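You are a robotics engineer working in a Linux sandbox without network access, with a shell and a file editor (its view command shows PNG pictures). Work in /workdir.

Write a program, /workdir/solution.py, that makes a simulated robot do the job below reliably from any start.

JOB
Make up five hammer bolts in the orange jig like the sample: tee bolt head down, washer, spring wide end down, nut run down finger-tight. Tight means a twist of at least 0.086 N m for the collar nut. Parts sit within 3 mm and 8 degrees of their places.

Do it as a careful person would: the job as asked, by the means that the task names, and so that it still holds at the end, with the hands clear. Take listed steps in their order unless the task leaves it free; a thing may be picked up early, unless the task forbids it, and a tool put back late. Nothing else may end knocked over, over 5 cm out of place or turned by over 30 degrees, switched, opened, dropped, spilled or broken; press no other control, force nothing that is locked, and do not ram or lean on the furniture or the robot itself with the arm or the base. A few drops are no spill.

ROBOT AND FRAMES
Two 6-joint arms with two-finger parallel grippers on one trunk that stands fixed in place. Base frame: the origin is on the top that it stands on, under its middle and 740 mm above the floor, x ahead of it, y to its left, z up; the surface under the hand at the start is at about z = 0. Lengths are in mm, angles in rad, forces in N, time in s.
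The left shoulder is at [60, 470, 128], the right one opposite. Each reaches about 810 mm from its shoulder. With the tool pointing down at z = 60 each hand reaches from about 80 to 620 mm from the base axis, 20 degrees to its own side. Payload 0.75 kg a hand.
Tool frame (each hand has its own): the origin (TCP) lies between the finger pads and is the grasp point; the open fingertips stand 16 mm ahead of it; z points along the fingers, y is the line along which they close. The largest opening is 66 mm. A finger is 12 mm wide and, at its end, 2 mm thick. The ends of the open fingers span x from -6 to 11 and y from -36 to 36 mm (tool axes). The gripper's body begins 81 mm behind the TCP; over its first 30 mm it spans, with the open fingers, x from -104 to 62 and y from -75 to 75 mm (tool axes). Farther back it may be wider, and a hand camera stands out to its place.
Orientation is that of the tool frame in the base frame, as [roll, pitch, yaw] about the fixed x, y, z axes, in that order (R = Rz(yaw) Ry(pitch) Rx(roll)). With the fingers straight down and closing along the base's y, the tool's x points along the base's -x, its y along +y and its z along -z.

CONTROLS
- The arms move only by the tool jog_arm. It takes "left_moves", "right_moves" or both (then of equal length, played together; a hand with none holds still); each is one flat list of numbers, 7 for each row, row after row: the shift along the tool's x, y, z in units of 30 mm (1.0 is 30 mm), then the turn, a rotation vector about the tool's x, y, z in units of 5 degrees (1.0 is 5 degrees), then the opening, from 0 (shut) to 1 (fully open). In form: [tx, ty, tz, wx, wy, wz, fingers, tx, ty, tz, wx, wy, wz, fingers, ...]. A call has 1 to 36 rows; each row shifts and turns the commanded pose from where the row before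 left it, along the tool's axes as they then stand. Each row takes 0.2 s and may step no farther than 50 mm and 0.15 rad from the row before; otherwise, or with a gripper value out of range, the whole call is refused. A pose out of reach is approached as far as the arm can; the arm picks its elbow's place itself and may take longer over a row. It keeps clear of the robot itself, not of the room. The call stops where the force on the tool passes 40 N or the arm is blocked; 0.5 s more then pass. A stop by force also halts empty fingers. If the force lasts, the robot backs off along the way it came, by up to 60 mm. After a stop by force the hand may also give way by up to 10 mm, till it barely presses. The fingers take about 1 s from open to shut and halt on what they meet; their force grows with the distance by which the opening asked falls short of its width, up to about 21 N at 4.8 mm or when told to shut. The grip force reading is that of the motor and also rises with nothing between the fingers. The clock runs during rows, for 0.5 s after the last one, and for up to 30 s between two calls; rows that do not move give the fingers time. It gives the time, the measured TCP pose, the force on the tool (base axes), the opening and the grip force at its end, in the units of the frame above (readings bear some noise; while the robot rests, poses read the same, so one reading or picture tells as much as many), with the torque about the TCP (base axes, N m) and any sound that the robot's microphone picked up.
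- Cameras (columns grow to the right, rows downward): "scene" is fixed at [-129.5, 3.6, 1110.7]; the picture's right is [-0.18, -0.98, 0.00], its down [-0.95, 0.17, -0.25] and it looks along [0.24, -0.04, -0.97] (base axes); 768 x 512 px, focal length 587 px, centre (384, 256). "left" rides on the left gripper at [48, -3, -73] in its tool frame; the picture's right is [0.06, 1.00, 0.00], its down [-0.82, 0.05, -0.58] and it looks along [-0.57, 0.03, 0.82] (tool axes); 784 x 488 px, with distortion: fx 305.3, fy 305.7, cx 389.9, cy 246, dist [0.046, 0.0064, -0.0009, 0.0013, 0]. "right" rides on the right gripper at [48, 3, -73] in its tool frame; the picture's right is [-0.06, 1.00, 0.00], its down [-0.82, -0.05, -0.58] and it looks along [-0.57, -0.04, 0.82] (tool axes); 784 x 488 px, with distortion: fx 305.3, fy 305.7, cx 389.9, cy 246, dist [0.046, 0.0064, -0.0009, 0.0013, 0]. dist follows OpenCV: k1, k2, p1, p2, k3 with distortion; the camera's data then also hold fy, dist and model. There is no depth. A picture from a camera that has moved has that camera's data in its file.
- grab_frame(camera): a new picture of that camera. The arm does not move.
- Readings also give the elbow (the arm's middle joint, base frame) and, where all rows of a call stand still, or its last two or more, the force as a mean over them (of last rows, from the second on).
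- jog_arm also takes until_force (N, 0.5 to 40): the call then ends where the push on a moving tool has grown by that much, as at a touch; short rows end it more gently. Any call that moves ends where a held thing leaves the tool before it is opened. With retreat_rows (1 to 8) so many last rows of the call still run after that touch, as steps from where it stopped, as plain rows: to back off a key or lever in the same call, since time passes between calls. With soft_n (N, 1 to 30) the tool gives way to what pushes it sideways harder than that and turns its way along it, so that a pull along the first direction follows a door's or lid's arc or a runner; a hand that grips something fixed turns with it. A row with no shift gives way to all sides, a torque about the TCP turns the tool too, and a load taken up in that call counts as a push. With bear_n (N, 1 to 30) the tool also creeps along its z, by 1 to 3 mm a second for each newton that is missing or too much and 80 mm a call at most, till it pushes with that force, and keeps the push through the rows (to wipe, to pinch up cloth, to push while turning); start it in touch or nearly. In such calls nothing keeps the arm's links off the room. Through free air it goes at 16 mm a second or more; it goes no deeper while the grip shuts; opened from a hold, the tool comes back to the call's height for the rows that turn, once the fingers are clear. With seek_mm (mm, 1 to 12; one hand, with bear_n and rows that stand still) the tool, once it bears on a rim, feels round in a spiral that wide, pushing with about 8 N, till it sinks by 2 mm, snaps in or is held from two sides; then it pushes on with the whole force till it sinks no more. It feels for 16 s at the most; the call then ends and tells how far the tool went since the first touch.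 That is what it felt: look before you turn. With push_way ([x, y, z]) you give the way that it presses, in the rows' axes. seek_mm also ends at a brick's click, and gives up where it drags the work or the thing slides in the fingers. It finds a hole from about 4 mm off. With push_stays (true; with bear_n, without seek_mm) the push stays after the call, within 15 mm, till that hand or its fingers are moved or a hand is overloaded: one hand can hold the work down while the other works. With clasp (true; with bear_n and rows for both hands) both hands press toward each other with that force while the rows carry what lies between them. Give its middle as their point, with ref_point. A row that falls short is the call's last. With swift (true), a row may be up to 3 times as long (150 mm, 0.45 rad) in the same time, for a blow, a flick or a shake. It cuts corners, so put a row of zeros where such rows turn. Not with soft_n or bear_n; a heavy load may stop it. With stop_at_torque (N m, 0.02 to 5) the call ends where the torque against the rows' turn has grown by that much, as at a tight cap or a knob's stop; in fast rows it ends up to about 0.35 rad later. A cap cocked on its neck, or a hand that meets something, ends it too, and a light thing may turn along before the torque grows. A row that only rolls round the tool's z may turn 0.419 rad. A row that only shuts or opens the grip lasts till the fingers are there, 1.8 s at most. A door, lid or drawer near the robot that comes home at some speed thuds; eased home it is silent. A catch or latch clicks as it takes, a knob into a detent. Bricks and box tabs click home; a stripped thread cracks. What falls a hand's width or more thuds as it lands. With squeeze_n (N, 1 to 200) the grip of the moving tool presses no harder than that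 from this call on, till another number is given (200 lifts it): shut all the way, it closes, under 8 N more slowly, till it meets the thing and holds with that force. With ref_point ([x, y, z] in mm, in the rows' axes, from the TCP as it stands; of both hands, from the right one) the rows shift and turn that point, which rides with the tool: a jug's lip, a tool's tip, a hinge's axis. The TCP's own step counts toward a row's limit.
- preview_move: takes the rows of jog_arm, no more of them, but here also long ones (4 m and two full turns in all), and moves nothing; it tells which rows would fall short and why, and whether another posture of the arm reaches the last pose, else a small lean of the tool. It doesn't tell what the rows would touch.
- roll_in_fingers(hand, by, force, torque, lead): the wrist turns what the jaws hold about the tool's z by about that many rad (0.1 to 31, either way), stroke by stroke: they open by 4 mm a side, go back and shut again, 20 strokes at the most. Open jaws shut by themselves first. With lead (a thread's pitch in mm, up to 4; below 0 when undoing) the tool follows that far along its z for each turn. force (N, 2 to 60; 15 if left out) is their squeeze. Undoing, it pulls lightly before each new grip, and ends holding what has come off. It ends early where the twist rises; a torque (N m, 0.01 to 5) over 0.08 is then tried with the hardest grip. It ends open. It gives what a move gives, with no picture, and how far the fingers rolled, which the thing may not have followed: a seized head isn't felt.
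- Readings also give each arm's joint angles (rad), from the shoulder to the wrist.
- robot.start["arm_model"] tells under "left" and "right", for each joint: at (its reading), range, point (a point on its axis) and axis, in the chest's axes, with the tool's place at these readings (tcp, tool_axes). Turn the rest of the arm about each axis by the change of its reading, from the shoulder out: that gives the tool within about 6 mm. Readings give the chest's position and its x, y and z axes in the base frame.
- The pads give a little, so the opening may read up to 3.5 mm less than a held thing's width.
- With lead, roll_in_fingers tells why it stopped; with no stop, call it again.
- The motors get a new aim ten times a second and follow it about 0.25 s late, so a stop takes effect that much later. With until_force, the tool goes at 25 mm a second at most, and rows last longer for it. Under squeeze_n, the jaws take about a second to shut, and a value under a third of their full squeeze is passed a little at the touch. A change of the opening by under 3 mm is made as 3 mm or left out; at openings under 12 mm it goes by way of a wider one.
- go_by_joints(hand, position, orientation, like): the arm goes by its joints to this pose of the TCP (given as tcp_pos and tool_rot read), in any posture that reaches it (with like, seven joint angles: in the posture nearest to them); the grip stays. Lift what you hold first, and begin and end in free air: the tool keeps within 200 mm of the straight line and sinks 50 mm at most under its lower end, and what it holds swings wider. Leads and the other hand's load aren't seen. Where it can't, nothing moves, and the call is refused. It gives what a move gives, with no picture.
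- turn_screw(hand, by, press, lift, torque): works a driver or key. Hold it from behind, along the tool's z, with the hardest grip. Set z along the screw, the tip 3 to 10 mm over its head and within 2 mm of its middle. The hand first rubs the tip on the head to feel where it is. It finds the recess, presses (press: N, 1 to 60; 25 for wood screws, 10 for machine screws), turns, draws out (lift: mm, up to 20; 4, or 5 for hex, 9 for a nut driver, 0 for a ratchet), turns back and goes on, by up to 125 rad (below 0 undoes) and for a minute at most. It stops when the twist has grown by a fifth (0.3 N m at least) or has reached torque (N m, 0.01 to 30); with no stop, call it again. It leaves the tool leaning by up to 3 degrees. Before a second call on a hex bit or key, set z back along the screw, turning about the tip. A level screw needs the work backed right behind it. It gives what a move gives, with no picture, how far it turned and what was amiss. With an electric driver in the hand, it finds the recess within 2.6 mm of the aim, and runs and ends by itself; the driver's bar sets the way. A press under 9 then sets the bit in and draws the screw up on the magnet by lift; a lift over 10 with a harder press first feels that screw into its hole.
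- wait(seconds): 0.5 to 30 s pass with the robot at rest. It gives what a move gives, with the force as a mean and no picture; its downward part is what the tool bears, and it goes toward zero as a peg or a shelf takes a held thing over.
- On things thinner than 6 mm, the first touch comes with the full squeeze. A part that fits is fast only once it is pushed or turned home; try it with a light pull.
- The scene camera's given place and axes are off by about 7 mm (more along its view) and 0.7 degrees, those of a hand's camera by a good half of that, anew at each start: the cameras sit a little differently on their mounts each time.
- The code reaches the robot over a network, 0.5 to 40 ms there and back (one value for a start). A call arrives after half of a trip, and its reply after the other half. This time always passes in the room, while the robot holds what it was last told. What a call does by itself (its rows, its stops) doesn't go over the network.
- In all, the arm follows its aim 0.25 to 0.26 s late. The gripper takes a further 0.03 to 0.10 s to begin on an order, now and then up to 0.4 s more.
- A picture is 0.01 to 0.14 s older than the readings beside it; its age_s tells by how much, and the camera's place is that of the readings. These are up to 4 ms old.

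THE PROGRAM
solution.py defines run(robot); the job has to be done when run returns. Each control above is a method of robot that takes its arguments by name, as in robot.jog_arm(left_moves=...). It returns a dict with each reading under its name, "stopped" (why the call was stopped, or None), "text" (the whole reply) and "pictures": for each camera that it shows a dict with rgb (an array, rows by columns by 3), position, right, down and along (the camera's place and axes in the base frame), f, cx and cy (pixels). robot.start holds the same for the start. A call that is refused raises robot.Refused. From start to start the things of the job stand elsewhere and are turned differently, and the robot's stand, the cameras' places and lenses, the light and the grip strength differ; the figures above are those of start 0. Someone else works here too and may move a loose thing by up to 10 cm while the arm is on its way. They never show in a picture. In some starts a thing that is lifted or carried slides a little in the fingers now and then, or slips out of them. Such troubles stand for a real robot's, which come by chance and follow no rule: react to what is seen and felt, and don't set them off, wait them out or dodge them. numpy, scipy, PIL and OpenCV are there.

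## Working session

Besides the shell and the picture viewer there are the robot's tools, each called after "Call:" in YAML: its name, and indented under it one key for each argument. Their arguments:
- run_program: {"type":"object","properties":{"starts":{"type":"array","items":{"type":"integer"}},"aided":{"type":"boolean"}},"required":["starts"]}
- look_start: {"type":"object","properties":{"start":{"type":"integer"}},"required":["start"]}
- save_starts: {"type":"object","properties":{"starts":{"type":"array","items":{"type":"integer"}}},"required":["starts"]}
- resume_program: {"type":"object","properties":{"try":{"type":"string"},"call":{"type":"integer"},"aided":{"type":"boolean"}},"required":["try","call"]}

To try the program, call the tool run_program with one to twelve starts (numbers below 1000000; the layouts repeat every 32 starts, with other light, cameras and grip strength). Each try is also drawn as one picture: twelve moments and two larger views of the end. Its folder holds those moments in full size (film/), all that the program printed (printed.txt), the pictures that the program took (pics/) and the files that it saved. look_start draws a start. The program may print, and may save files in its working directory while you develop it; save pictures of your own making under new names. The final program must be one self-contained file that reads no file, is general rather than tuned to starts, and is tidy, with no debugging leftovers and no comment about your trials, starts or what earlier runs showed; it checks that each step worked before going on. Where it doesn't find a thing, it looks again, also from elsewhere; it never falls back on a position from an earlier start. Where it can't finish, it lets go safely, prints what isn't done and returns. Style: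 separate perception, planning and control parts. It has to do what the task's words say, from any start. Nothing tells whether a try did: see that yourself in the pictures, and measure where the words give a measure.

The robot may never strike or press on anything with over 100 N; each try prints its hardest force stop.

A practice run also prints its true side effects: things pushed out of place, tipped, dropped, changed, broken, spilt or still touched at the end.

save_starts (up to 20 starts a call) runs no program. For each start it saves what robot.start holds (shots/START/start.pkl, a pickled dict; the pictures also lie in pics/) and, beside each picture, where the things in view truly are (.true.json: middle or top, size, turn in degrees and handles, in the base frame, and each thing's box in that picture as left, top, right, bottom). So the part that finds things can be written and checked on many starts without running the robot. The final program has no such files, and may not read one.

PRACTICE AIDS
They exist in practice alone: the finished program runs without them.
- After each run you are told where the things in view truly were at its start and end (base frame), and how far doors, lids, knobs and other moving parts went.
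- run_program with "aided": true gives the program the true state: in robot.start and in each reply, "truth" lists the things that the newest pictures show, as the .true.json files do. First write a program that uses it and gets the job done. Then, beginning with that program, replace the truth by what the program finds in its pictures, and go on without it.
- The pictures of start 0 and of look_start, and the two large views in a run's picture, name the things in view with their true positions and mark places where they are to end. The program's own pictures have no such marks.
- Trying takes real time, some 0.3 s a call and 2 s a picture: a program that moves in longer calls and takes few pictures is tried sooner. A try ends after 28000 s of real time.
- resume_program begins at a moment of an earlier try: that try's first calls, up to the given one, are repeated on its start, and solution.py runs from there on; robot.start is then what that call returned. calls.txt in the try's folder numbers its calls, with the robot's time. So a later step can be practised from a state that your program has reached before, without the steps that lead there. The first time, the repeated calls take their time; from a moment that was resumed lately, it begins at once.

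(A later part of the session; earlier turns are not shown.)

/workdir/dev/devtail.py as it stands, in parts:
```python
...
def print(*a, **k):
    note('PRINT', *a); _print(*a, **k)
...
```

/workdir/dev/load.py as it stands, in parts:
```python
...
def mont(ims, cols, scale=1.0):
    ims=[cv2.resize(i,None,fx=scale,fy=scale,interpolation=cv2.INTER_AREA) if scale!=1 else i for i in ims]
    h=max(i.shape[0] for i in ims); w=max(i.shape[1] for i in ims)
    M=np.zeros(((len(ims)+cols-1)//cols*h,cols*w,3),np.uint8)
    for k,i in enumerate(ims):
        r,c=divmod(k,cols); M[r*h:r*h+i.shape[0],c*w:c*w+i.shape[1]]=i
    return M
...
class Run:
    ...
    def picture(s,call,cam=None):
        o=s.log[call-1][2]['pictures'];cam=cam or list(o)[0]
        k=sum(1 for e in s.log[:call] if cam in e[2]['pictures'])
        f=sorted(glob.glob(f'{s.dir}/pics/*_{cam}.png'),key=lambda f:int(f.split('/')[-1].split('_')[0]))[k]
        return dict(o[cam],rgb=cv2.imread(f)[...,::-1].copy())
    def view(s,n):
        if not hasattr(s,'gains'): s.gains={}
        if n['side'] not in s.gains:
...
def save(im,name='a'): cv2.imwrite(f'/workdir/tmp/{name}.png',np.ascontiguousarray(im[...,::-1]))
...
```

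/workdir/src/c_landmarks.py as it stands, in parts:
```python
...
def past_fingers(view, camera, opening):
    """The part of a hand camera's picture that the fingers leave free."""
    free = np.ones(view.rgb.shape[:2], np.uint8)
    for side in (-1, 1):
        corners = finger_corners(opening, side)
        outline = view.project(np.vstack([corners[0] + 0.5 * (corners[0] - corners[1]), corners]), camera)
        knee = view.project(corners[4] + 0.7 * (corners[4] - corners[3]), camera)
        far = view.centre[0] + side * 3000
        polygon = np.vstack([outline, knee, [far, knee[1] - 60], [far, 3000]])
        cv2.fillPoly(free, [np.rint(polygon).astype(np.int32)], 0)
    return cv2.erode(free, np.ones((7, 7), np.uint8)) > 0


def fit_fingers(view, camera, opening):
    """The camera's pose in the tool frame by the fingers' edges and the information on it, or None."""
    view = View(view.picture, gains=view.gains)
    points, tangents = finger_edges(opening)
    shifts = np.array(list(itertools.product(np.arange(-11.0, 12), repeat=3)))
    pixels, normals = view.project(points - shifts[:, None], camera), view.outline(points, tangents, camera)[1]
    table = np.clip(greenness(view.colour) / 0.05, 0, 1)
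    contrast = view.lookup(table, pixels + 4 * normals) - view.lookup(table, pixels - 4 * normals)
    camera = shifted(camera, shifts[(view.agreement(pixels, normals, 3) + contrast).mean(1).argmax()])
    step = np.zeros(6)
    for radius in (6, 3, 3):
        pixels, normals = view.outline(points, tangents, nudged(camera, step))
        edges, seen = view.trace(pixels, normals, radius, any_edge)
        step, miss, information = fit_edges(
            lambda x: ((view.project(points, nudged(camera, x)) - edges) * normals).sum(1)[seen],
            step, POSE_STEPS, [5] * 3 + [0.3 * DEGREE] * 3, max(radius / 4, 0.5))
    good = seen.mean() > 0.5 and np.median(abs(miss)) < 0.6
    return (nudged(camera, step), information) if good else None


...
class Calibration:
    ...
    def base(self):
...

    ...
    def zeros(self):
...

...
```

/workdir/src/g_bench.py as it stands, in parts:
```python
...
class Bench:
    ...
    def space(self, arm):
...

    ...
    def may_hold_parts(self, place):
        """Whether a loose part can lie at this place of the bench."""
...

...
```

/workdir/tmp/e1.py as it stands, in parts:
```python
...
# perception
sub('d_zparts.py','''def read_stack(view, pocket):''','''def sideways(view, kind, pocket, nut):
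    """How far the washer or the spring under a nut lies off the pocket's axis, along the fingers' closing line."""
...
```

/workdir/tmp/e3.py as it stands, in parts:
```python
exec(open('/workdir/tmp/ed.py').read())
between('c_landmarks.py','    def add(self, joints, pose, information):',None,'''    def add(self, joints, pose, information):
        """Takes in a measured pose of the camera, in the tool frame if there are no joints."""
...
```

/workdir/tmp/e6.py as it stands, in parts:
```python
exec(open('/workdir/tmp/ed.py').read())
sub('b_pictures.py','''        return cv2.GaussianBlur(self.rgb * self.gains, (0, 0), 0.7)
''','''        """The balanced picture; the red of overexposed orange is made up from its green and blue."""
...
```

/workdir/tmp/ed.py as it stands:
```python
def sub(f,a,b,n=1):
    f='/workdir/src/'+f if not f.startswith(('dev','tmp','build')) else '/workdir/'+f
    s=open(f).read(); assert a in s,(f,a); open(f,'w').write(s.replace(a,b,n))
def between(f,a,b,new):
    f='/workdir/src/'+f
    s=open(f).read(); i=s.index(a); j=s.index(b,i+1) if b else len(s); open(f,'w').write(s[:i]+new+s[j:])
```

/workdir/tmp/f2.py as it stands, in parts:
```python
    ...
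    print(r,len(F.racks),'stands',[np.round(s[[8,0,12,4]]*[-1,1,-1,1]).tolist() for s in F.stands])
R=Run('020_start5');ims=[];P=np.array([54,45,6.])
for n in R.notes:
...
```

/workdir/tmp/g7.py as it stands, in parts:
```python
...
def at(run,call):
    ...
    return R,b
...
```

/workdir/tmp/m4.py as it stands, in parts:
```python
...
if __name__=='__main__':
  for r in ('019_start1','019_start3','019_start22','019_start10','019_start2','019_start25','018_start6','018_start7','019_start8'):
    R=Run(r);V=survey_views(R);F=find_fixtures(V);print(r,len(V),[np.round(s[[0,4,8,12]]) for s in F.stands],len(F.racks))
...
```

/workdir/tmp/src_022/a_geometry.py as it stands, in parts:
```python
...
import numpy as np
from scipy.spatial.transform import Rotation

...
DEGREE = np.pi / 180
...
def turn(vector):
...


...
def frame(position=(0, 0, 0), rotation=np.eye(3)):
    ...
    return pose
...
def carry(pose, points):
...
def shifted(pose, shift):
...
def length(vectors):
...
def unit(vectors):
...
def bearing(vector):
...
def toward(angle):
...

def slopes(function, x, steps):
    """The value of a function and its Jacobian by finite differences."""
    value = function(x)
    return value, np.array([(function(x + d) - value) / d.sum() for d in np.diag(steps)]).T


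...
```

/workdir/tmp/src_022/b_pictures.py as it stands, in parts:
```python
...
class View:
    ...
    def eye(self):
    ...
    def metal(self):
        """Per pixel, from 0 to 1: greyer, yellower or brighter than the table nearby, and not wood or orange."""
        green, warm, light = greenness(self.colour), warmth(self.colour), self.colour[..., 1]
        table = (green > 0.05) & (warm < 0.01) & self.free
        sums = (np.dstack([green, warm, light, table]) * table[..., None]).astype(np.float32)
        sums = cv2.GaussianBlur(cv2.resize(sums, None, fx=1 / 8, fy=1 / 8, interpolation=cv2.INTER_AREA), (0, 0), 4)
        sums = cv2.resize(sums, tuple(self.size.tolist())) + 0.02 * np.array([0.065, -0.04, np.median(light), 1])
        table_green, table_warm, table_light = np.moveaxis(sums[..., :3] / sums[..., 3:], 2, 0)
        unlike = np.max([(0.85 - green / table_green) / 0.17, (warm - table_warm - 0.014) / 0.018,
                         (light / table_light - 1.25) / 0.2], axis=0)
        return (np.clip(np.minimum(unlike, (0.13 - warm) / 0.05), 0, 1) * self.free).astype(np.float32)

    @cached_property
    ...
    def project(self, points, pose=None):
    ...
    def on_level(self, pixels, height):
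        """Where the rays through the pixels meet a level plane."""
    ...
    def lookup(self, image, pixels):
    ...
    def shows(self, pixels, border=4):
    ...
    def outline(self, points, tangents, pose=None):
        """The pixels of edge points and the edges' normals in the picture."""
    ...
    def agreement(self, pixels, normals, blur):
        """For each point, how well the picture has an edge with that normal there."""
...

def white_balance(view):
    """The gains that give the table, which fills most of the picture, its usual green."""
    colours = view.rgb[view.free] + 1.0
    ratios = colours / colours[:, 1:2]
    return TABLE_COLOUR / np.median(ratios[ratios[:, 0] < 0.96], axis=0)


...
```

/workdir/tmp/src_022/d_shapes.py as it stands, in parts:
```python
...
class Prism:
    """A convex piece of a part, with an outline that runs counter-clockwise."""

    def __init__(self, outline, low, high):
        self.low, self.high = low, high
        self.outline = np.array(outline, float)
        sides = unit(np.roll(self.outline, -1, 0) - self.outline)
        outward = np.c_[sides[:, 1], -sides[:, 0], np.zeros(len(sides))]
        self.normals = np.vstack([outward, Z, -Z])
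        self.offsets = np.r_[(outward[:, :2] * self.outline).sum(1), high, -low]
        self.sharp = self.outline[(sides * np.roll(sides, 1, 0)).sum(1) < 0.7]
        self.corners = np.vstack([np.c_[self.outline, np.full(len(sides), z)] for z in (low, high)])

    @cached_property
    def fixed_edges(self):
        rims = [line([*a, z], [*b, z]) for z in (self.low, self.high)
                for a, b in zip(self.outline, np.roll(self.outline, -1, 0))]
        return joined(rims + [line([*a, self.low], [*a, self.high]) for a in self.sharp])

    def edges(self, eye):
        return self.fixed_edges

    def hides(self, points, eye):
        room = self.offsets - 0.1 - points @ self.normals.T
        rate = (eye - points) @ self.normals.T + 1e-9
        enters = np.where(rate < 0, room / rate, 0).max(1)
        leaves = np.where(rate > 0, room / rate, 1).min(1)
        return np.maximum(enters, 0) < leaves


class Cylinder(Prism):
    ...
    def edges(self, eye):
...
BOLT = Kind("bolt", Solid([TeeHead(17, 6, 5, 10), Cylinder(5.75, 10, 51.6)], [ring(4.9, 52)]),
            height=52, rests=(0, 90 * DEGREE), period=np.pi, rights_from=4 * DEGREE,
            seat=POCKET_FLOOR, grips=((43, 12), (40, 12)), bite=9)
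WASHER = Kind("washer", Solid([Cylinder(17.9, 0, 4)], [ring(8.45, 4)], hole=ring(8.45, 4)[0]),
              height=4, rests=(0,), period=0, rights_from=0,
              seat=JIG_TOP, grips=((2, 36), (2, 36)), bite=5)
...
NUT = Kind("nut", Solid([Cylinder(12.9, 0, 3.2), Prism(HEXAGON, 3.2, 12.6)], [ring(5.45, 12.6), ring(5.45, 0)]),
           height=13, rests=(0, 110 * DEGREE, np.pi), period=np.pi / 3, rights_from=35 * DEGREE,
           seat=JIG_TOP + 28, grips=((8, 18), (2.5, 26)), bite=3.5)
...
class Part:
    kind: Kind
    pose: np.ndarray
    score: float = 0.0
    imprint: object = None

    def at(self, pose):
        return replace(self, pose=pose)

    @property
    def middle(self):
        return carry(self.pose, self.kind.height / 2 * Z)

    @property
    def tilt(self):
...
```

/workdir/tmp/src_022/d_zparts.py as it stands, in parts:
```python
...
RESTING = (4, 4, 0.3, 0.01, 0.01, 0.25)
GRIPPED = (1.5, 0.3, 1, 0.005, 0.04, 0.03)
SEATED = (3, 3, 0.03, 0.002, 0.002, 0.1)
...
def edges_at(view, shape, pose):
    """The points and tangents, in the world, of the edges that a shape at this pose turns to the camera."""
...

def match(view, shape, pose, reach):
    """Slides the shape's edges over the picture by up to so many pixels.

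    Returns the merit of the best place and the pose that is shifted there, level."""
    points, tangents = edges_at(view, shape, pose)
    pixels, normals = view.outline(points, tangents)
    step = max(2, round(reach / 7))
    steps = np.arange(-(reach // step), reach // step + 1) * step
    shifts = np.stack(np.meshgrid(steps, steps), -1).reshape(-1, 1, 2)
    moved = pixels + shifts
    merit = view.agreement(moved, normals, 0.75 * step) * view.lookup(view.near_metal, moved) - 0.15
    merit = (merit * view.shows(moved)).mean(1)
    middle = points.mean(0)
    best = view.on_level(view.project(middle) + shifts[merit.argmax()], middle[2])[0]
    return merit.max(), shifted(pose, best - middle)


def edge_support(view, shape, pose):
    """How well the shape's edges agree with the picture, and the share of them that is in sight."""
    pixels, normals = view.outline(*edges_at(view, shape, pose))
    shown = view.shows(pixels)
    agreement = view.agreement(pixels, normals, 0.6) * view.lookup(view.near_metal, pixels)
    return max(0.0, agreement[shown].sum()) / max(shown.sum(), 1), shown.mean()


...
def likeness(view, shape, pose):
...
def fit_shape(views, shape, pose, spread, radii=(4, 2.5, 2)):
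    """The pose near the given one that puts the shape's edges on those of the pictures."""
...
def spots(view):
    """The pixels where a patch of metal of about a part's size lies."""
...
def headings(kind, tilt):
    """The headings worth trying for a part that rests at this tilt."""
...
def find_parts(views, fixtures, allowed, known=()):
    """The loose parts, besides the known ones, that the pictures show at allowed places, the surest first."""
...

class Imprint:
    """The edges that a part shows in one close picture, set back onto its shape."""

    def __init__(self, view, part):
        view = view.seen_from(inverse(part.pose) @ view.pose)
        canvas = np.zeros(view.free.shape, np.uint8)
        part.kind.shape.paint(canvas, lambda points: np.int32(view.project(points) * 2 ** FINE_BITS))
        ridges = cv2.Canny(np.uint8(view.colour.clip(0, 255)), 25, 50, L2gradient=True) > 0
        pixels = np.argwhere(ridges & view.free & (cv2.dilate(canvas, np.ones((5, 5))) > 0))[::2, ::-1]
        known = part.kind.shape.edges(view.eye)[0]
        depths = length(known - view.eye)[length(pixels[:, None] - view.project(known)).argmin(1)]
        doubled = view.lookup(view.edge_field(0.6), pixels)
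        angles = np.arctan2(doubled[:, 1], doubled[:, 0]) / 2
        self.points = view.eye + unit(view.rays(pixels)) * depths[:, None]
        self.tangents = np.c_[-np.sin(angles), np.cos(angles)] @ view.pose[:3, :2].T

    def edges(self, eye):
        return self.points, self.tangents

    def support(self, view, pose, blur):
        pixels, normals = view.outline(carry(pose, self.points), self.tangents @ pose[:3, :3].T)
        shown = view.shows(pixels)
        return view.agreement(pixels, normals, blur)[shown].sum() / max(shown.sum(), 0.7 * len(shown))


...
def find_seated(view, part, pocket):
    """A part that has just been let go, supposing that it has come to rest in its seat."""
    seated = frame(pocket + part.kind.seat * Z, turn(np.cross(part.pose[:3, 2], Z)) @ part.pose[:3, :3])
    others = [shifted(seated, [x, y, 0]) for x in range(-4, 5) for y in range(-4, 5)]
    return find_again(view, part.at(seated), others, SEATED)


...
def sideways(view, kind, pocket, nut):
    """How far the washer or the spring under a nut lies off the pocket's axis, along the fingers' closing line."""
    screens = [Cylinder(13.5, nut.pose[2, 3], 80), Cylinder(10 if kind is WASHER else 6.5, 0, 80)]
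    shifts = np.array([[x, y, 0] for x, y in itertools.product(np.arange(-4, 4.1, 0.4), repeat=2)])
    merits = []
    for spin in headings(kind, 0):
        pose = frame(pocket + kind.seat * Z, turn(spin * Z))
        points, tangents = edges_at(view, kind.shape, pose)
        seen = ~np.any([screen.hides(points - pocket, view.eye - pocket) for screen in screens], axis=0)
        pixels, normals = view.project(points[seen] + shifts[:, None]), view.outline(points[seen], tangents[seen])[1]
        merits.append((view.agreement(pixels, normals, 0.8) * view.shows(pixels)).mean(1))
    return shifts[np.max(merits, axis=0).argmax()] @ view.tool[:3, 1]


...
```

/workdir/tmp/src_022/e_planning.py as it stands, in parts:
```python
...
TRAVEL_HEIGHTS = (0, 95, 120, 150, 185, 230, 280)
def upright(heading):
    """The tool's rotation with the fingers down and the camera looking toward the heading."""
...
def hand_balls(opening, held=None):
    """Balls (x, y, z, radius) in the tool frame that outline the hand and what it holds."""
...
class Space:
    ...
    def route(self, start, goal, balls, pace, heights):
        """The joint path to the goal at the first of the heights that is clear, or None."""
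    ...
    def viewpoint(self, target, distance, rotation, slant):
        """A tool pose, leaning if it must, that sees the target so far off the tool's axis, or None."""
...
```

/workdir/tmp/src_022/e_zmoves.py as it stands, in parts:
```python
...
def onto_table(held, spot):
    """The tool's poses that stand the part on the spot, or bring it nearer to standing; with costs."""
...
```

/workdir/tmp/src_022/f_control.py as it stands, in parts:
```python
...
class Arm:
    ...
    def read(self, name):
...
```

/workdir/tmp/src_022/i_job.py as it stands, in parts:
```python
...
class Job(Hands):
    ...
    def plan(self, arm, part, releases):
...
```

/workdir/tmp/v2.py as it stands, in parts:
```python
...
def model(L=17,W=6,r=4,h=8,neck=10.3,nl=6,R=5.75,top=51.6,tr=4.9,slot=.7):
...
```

```bash
cd /workdir && cat > tmp/e4.py <<'EOF'
exec(open('/workdir/tmp/ed.py').read())
between('e_planning.py','        outward = unit((begin[:3, 3] + goal','            stops = [self.raised','''        midway = bearing(begin[:3, 3] + goal[:3, 3] - 2 * self.model.shoulder)
        ahead = midway + np.clip(bearing(self.model.base[:3, 0]) - midway, -0.7, 0.7)
        detours = [[]] + [[frame(self.model.shoulder * [1, 1, 0] + 330 * toward(way), upright(way))]
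                          for way in (midway, ahead)]
        for detour, height in itertools.product(detours, heights):
            stops = [begin, *detour, goal]
''')
EOF
python3 tmp/e4.py; cat > tmp/g8.py <<'EOF'
exec(open('/workdir/tmp/g7.py').read().split("\nif __name__")[0])
R,b=at('022_start17',500);a=b.arms[1];sp=b.space(a);base=a.model.base
for x,lean in ((-20, 0.3), (90, 0.15)):
    pose=sp.viewpoint(carry(base,[x,-240,0]),330,base[:3,:3]@turn(lean*Y)@upright(.35),9*DEGREE)
    print(pose is not None and (pose[:3,3],len(sp.route(a.joints,pose,hand_balls(66),28,TRAVEL_HEIGHTS) or [])))
R,b=at('022_start27',871);n=[n for n in R.notes if n['call']==871][0];a=b.arms[0]
a.reading=R.log[872][2];sp=b.space(a)
print([(p.kind.name[0],p.middle.round(),round(p.score,2)) for p in b.loose if p.middle[1]>-60 and p.middle[0]<-100])
R,b=at('022_start27',985)
print([(p.kind.name[0],p.middle.round(),round(p.score,2)) for p in b.loose if p.middle[1]>150])
w=[p for p in b.loose if p.kind is WASHER][0]
for arm in b.arms[:1]:
    print('plan',b.plan(arm,w,lambda h:onto_table(h,np.array([-160,23,0.]))) is not None, [s.round() for s in b.spots(w)])
EOF
python3 tmp/g8.py
```

```text
(array([-254.1 , -222.39,  238.58]), 45)
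(array([-180.33, -221.02,  246.94]), 18)
[('b', array([-356.,   24.,   26.]), np.float64(0.24)), ('n', array([-110.,  392.,   10.]), np.float64(0.24)), ('b', array([-262.,  323.,   26.]), np.float64(0.49))]
[('w', array([ 52., 370.,   8.]), np.float64(0.5)), ('n', array([116., 391.,  11.]), np.float64(0.28)), ('n', array([-19., 391.,  11.]), np.float64(0.26)), ('n', array([-110.,  392.,   10.]), np.float64(0.24)), ('n', array([ 25., 391.,  11.]), np.float64(0.21))]
plan False [array([-160.,   25.,    0.]), array([-100.,   25.,    0.]), array([-200.,    0.,    0.]), array([-200.,   50.,    0.]), array([-160.,  -25.,    0.]), array([-160.,   75.,    0.]), array([-100.,  -25.,    0.]), array([-100.,   75.,    0.]), array([-200.,  100.,    0.]), array([-200.,  -50.,    0.])]
```

```bash
cd /workdir && cat > tmp/g9.py <<'EOF'
exec(open('/workdir/dev/load.py').read())
R=Run('022_start24');ims=[]
print([(n['call'],n['tag']) for n in R.notes if n['tag']=='hover'])
H=[n for n in R.notes if n['tag']=='hover']
ims=[R.view(n).rgb for n in (H[1],H[-1])]
R=Run('022_start29');H=[n for n in R.notes if n['tag']=='hover']
ims+=[R.view(n).rgb for n in (H[4],H[8])]
save(mont(ims,2,.9))
EOF
python3 tmp/g9.py; grep -E "slipped|!!|loose|SURVEY|RELAY" runs/022_start24/notes.txt | tail -22 | cut -c1-140
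```

```text
[(118, 'hover'), (137, 'hover'), (189, 'hover'), (209, 'hover'), (232, 'hover'), (253, 'hover'), (299, 'hover'), (304, 'hover'), (349, 'hover')]
114 SURVEY w0.80 w0.79 w0.77 w0.76 n0.75 n0.71 n0.71 n0.71 n0.70 b0.70 b0.68 w0.66 b0.62 s0.61 b0.60 s0.59 b0.55 s0.51 s0.48 s0.46 b0.32 s0.
118 loose bolt 0.69 [0.4 0.4 -0.5] 5.75 0.30
137 loose bolt 0.63 [0.1 -0.5 -0.6] -0.20 0.19
143 !! stopped in row 9 (left hand): the held thing left the tool; the commanded pose is now the measured one
143 PRINT Setback: a bolt slipped out of the fingers.
183 SURVEY w0.79 n0.76 w0.76 n0.72 n0.71 n0.70 n0.69 b0.68 w0.67 b0.65 w0.64 s0.60 s0.59 s0.53 b0.51 w0.50 s0.48 s0.48 b0.34 n0.31 n0.31/110
189 loose bolt 0.75 [-0.1 0.1 0.0] 5.83 0.51
209 loose bolt 0.72 [0.6 -0.2 -0.1] 5.79 0.63
232 loose bolt 0.74 [0.3 -0.1 0.1] 5.98 0.12
253 loose nut 0.24 [-8.1 -2.1 -14.8] -0.09 109.42
294 SURVEY w0.82 w0.80 w0.78 n0.75 w0.75 n0.74 n0.74 w0.73 n0.70 n0.66 s0.56 s0.52 s0.51 s0.51 s0.49 b0.34 b0.33 s0.32 b0.29 s0.28 n0.31/110
299 loose nut 0.26 [-22.2 -5.2 -15.3] -0.04 109.90
304 loose bolt 0.26 [4.5 2.6 0.1] 24.44 0.53
344 SURVEY w0.80 w0.78 w0.77 w0.76 n0.75 n0.72 n0.72 n0.72 n0.71 w0.67 s0.61 s0.59 s0.54 s0.49 s0.45 b0.44 b0.44 b0.40 b0.35 b0.30 s0.30 b0.
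349 loose bolt 0.32 [-14.5 -7.4 24.0] 24.23 0.99
388 SURVEY w0.85 w0.78 w0.78 n0.77 n0.76 n0.75 n0.74 n0.72 s0.63 w0.55 s0.53 s0.51 s0.50 s0.45 w0.41 b0.29 b0.25 n0.29/180 n0.27/109 b0.23 b
```

View /workdir/tmp/a.png

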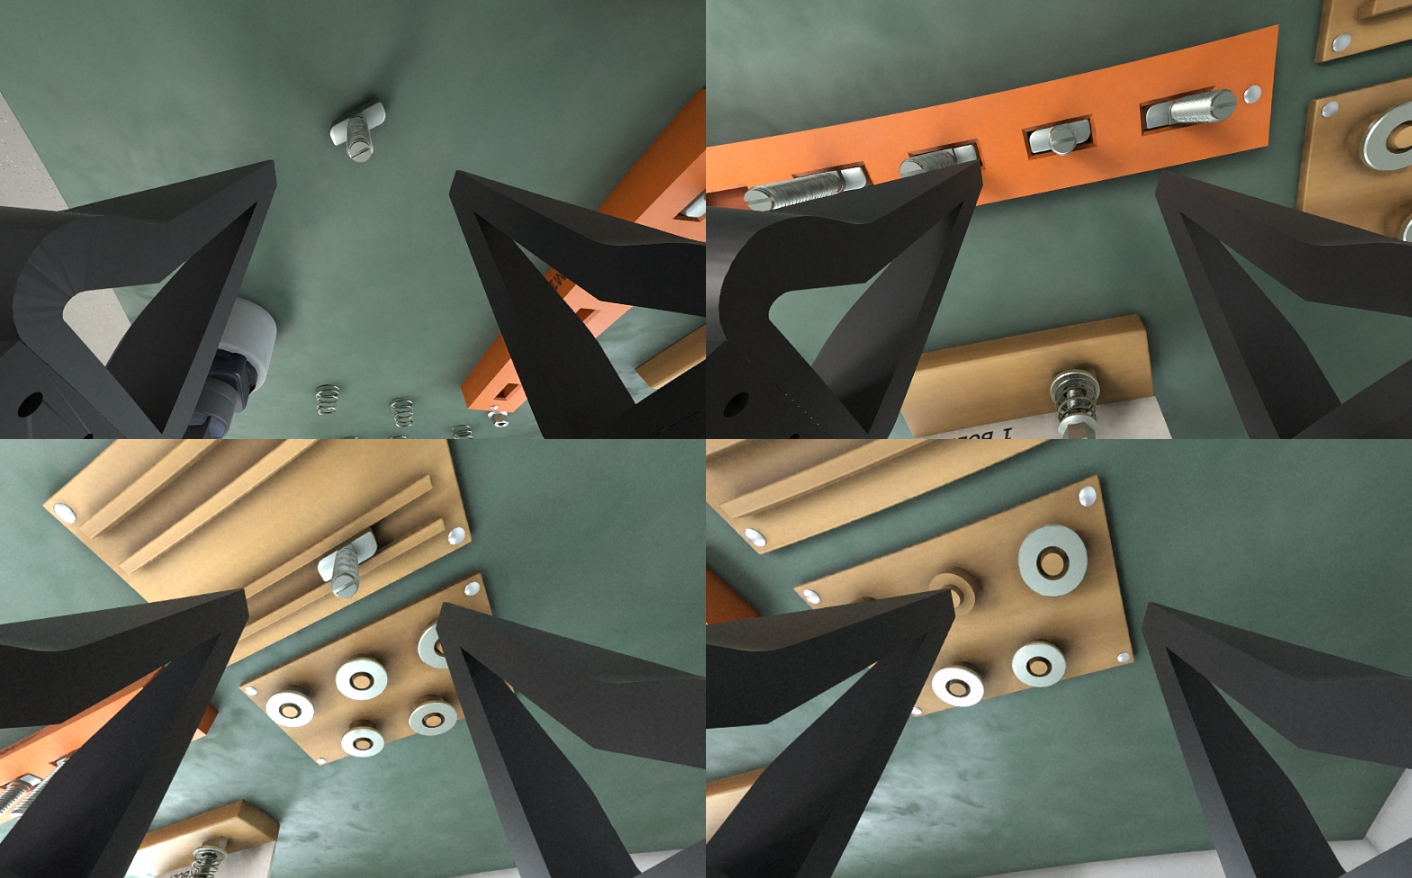

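```bash
cd /workdir && cat > tmp/e5.py <<'EOF'
exec(open('/workdir/tmp/ed.py').read())
sub('a_geometry.py','from scipy.spatial','from scipy import ndimage\nfrom scipy.spatial')
sub('b_pictures.py','''        return (np.clip(np.minimum(unlike, (0.13 - warm) / 0.05), 0, 1) * self.free).astype(np.float32)
''','''        seam = widened(table, 2) & widened(warm > 0.13, 2)
        return (np.clip(np.minimum(unlike, (0.13 - warm) / 0.05), 0, 1) * self.free * ~seam).astype(np.float32)
''')
sub('b_pictures.py','''    @cached_property
    def colour(self):''','''    def without(self, mask):
        """The same picture with these pixels blanked out."""
        view = copy.copy(self)
        view.free, view.metal, view.near_metal = self.free & ~mask, self.metal * ~mask, self.near_metal * ~mask
        return view

    @cached_property
    def colour(self):''')
sub('b_pictures.py','def white_balance(view):','''def widened(mask, pixels):
    return cv2.dilate(mask.astype(np.uint8), np.ones((2 * pixels + 1,) * 2)) > 0


def white_balance(view):''')
sub('c_landmarks.py','''    free = np.ones(view.rgb.shape[:2], np.uint8)
''','''    fingers = np.zeros(view.rgb.shape[:2], np.uint8)
''')
sub('c_landmarks.py','''cv2.fillPoly(free, [np.rint(polygon).astype(np.int32)], 0)
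    return cv2.erode(free, np.ones((7, 7), np.uint8)) > 0''','''cv2.fillPoly(fingers, [np.rint(polygon).astype(np.int32)], 1)
    return ~widened(fingers, 3)''')
between('d_zparts.py','def match(view','def edge_support(','''def edge_merits(view, points, tangents, shifts, blur):
    """For each shift (pixels), how well the edges lie on those of metal in the picture."""
    pixels, normals = view.outline(points, tangents)
    moved = pixels + shifts[:, None]
    merits = view.agreement(moved, normals, blur) * view.lookup(view.near_metal, moved) - 0.15
    return (merits * view.shows(moved)).mean(1)


def match(view, shape, pose, reach):
    """Slides the shape's edges over the picture by up to so many pixels.

    Returns the merit of the best place and the pose that is shifted there, level."""
    points, tangents = edges_at(view, shape, pose)
    step = max(2, round(reach / 7))
    shifts = lattice(np.arange(-(reach // step), reach // step + 1) * step, 2)
    merits, middle = edge_merits(view, points, tangents, shifts, 0.75 * step), points.mean(0)
    best = view.on_level(view.project(middle) + shifts[merits.argmax()], middle[2])[0]
    return merits.max(), shifted(pose, best - middle)


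''')
sub('a_geometry.py','def slopes(','''def lattice(steps, dimensions):
    return np.array(list(itertools.product(steps, repeat=dimensions)))


def slopes(''')
sub('c_landmarks.py','np.array(list(itertools.product(np.arange(-11.0, 12), repeat=3)))','lattice(np.arange(-11.0, 12), 3)')
sub('d_zparts.py','np.array([[x, y, 0] for x, y in itertools.product(np.arange(-4, 4.1, 0.4), repeat=2)])','lattice(np.arange(-4, 4.1, 0.4), 2) @ [X, Y]')
sub('d_zparts.py','[shifted(seated, [x, y, 0]) for x in range(-4, 5) for y in range(-4, 5)]','[shifted(seated, shift) for shift in lattice(range(-4, 5), 2) @ [X, Y]]')
sub('d_zparts.py','class Imprint:','''def blanked(view, parts):
    """The picture without these parts."""
    canvas = np.zeros(view.free.shape, np.uint8)
    for part in parts:
        for piece in part.kind.shape.pieces:
            cv2.fillConvexPoly(canvas, cv2.convexHull(np.int32(view.project(carry(part.pose, piece.corners)))), 1)
    return view.without(widened(canvas, 4))


def heaps(views, middle, half, step):
    """The places within so far of the middle where the pictures agree that there is metal, with its bulk."""
    grid = np.stack(np.meshgrid(*[np.arange(-h, h, step) for h in half], np.arange(2, 42, step)), -1)
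    grid = grid + middle * [1, 1, 0]
    votes = 0
    for view in views:
        pixels = view.project(grid)
        steep = length((grid - view.eye)[..., :2]) < 1.2 * view.eye[2]
        votes = votes + steep * view.shows(pixels) * (view.lookup(view.near_metal, pixels) - 0.65)
    filled = votes > 0.4
    bulk = ndimage.gaussian_filter(filled.sum(2) * float(step), 9 / step)
    found = []
    for peak in np.argwhere((bulk == ndimage.maximum_filter(bulk, int(40 / step))) & (bulk > 2.5)):
        near = length(grid[filled][:, :2] - grid[tuple(peak)][0, :2]) < 32
        found.append((grid[filled][near].mean(0), bulk[tuple(peak)]))
    return found


def attitudes(kind):
    """Rotations that come near to every way in which a part of this kind can lie."""
    pace = 0.22 if kind is BOLT else 0.3
    for tilt in np.arange(0, (np.pi / 2 if kind is WASHER else np.pi) + 0.1, pace):
        for heading in np.linspace(0, 2 * np.pi, 1 + int(2 * np.pi * abs(np.sin(tilt)) / pace), endpoint=False):
            for spin in headings(kind, 0)[::1 if kind is NUT else 2]:
                yield turn(heading * Z) @ turn(tilt * X) @ turn(spin * Z)


def find_tumbled(views, kind, place):
    """The part of this kind, lying in any way at the place, that best explains the pictures."""
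    shape, shifts, tries = kind.shape, lattice(np.arange(-7.5, 8, 3), 3), []
    moves = [view.project(place + shifts) - view.project(place) for view in views]
    for rotation in attitudes(kind):
        pose = frame(place - rotation @ shape.edges(1000 * X)[0].mean(0), rotation)
        merits = sum(edge_merits(view, *edges_at(view, shape, pose), move, 2.5) for view, move in zip(views, moves))
        tries.append((merits.max(), shifted(pose, shifts[merits.argmax()])))
    tries.sort(key=lambda item: -item[0])
    poses = [fit_shape(views, shape, pose, TUMBLED, (7, 5, 3, 2, 2)) for _, pose in tries[:12]]
    parts = [Part(kind, pose, np.mean(sorted(likeness(view, shape, pose) for view in views)[-2:]), tumbled=True)
             for pose in poses]
    return max(parts, key=lambda part: part.score * (part.floor > -4))


class Imprint:''')
sub('d_zparts.py','GRIPPED =','TUMBLED = (4, 4, 4, 0.25, 0.25, 0.25)\nGRIPPED =')
sub('d_shapes.py','''    imprint: object = None
''','''    imprint: object = None
    tumbled: bool = False
''')
EOF
python3 tmp/e5.py; cat tmp/m5.py | head -12; cat > tmp/h1.py <<'EOF'
exec(open('/workdir/tmp/g7.py').read().split("\nif __name__")[0])
import time
def survey_at(R,call):
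    N=[n for n in R.notes if n['call']<=call];V=[]
    for n in N[::-1]:
        if n['tag'] is not None or len(V)>=12: break
        V.append(R.view(n))
    return V[::-1]
for run,calls in (('022_start24',(183,294,344,388)),('020_start5',None),('019_start10',None)):
    L=open(glob.glob(f'/workdir/runs/{run}')[0]+'/notes.txt').read().split('\n')
    calls=calls or [int(l.split()[0]) for l in L if 'SURVEY' in l][1:4]
    for call in calls:
        R,b=at(run,call);V=[blanked(v,sum(b.stacks,[])) for v in survey_at(R,call)]
        t=time.time();P=find_parts(V,b.fixtures,b.may_hold_parts);t1=time.time()
        W=[blanked(v,[p for p in P if p.score>.45]) for v in V]
        H=sorted([h for h in heaps(W,carry(b.arms[0].model.base,[295,0,0]),(365,560),4) if b.may_hold_parts(h[0])],key=lambda h:-h[1])
        print(run,call,len(V),'%.0fs %.0fs'%(t1-t,time.time()-t1),[(p.kind.name[0],p.middle.round(),round(float(p.score),2)) for p in P if .3<p.score<.45].__repr__().replace('array','').replace(' ',''),'\n   H',*[(str(h[0].round())+'%.0f'%h[1]).replace(' ','') for h in H[:10]])
EOF
python3 tmp/h1.py
```

```text
exec(open('/workdir/tmp/m4.py').read().split("if __name__")[0].replace("exec(open('/workdir/tmp/m1.py').read().split(\"if __name__\")[0])",""),globals()) if False else None
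exec(open('/workdir/tmp/m1.py').read().split("if __name__")[0])
def survey_views(R):
    c=int([l for l in open(R.dir+'/notes.txt') if 'SURVEY' in l][0].split()[0])
    N=[n for n in R.notes if n['call']<=c];k=max(i for i,n in enumerate(N) if len(n['state']['arms'][1]['model']['sightings'])<len(N[-1]['state']['arms'][1]['model']['sightings']))
    return [R.view(n) for n in N[k+1:]]
if __name__=='__main__':
  R,b=bench('019_start8',875);off=offset(R);b.fixtures=find_fixtures(survey_views(R))
  print(off,[ (p.kind.name,p.middle.round(),np.degrees(bearing(p.pose[:3,0])).round()) for p in b.loose])
  print([np.round(s[[0,4,8,12,16]]) for s in b.fixtures.stands], b.arms[1].model.shoulder)
  p=[p for p in b.loose if p.kind is NUT][0];arm=b.arms[1];sp=Space(arm.model,b.obstacles(p))
  for c,g in grasps(p,0):
022_start24 183 12 22s 1s [('b',([-265.,117.,26.]),0.34),('n',([-55.,-622.,6.]),0.32)] 
   H [245.27.20.]40 [-0.-614.19.]35 [98.-605.21.]34 [-265.117.19.]21 [112.214.16.]12 [-10.214.18.]12 [-115.213.15.]9 [-38.-114.8.]7 [-3.170.18.]6 [-22.388.15.]6
022_start24 294 12 16s 1s [('b',([-248.,123.,26.]),0.34),('s',([118.,-620.,12.]),0.32)] 
   H [234.31.20.]40 [235.-36.20.]39 [4.-609.21.]36 [-51.-607.22.]36 [104.-597.21.]29 [-254.121.19.]17 [-11.215.17.]12 [117.215.15.]10 [-39.-115.13.]9 [-120.215.16.]8
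022_start24 344 12 21s 1s [('s',([-195.,-208.,12.]),0.45),('b',([-264.,119.,26.]),0.4),('b',([219.,-76.,26.]),0.31),('s',([123.,-622.,12.]),0.3)] 
   H [232.-5.20.]40 [235.58.20.]39 [98.-614.19.]37 [-13.-616.19.]37 [-259.120.19.]20 [-11.214.18.]13 [114.215.15.]12 [-113.214.15.]11 [-194.-223.19.]10 [-13.384.16.]8
022_start24 388 12 16s 1s [('w',([49.,373.,8.]),0.41)] 
   H [224.19.20.]40 [-265.118.19.]22 [44.355.19.]12 [-40.-125.10.]11 [-117.216.17.]10 [117.216.16.]10 [-9.217.17.]9 [-7.173.19.]8 [7.217.13.]7
020_start5 210 12 20s 1s [] 
   H [226.25.20.]37 [177.39.29.]24 [-43.-131.17.]17 [-13.219.18.]17 [10.218.15.]14 [-114.218.13.]13 [111.218.13.]12 [169.111.19.]9 [8.-170.21.]8 [-58.573.36.]8
020_start5 255 12 20s 1s [('s',([-219.,39.,14.]),0.39),('s',([222.,53.,13.]),0.32)] 
   H [238.9.20.]40 [180.40.29.]23 [59.37.10.]16 [-118.217.17.]16 [-8.386.18.]15 [-13.218.17.]14 [12.217.15.]13 [118.386.15.]13 [104.215.15.]12 [-40.-149.14.]10
019_start10 299 12 18s 1s [('w',([91.,344.,8.]),0.43),('n',([-54.,-623.,7.]),0.35),('n',([137.,-621.,11.]),0.31)] 
   H [247.21.20.]40 [-3.-614.19.]36 [99.-606.20.]35 [98.338.18.]16 [-15.217.16.]15 [110.215.14.]12 [-116.215.14.]11 [120.381.13.]9 [21.386.17.]9 [-36.-121.7.]6
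019_start10 356 12 16s 1s [] 
   H [238.-27.20.]39 [-1.-609.21.]37 [-52.-607.22.]34 [106.-602.19.]28 [-7.214.18.]15 [111.213.15.]14 [-116.213.15.]13 [-40.-118.17.]11 [-12.382.17.]11 [-113.388.16.]10
019_start10 394 12 17s 1s [('n',([-60.,-623.,7.]),0.31),('n',([221.,-96.,11.]),0.34)] 
   H [238.45.20.]40 [94.-613.19.]37 [-16.-614.19.]37 [-14.215.17.]15 [87.333.22.]13 [111.215.15.]13 [-115.214.14.]12 [-212.286.19.]12 [-18.382.19.]9 [-73.208.15.]7
```

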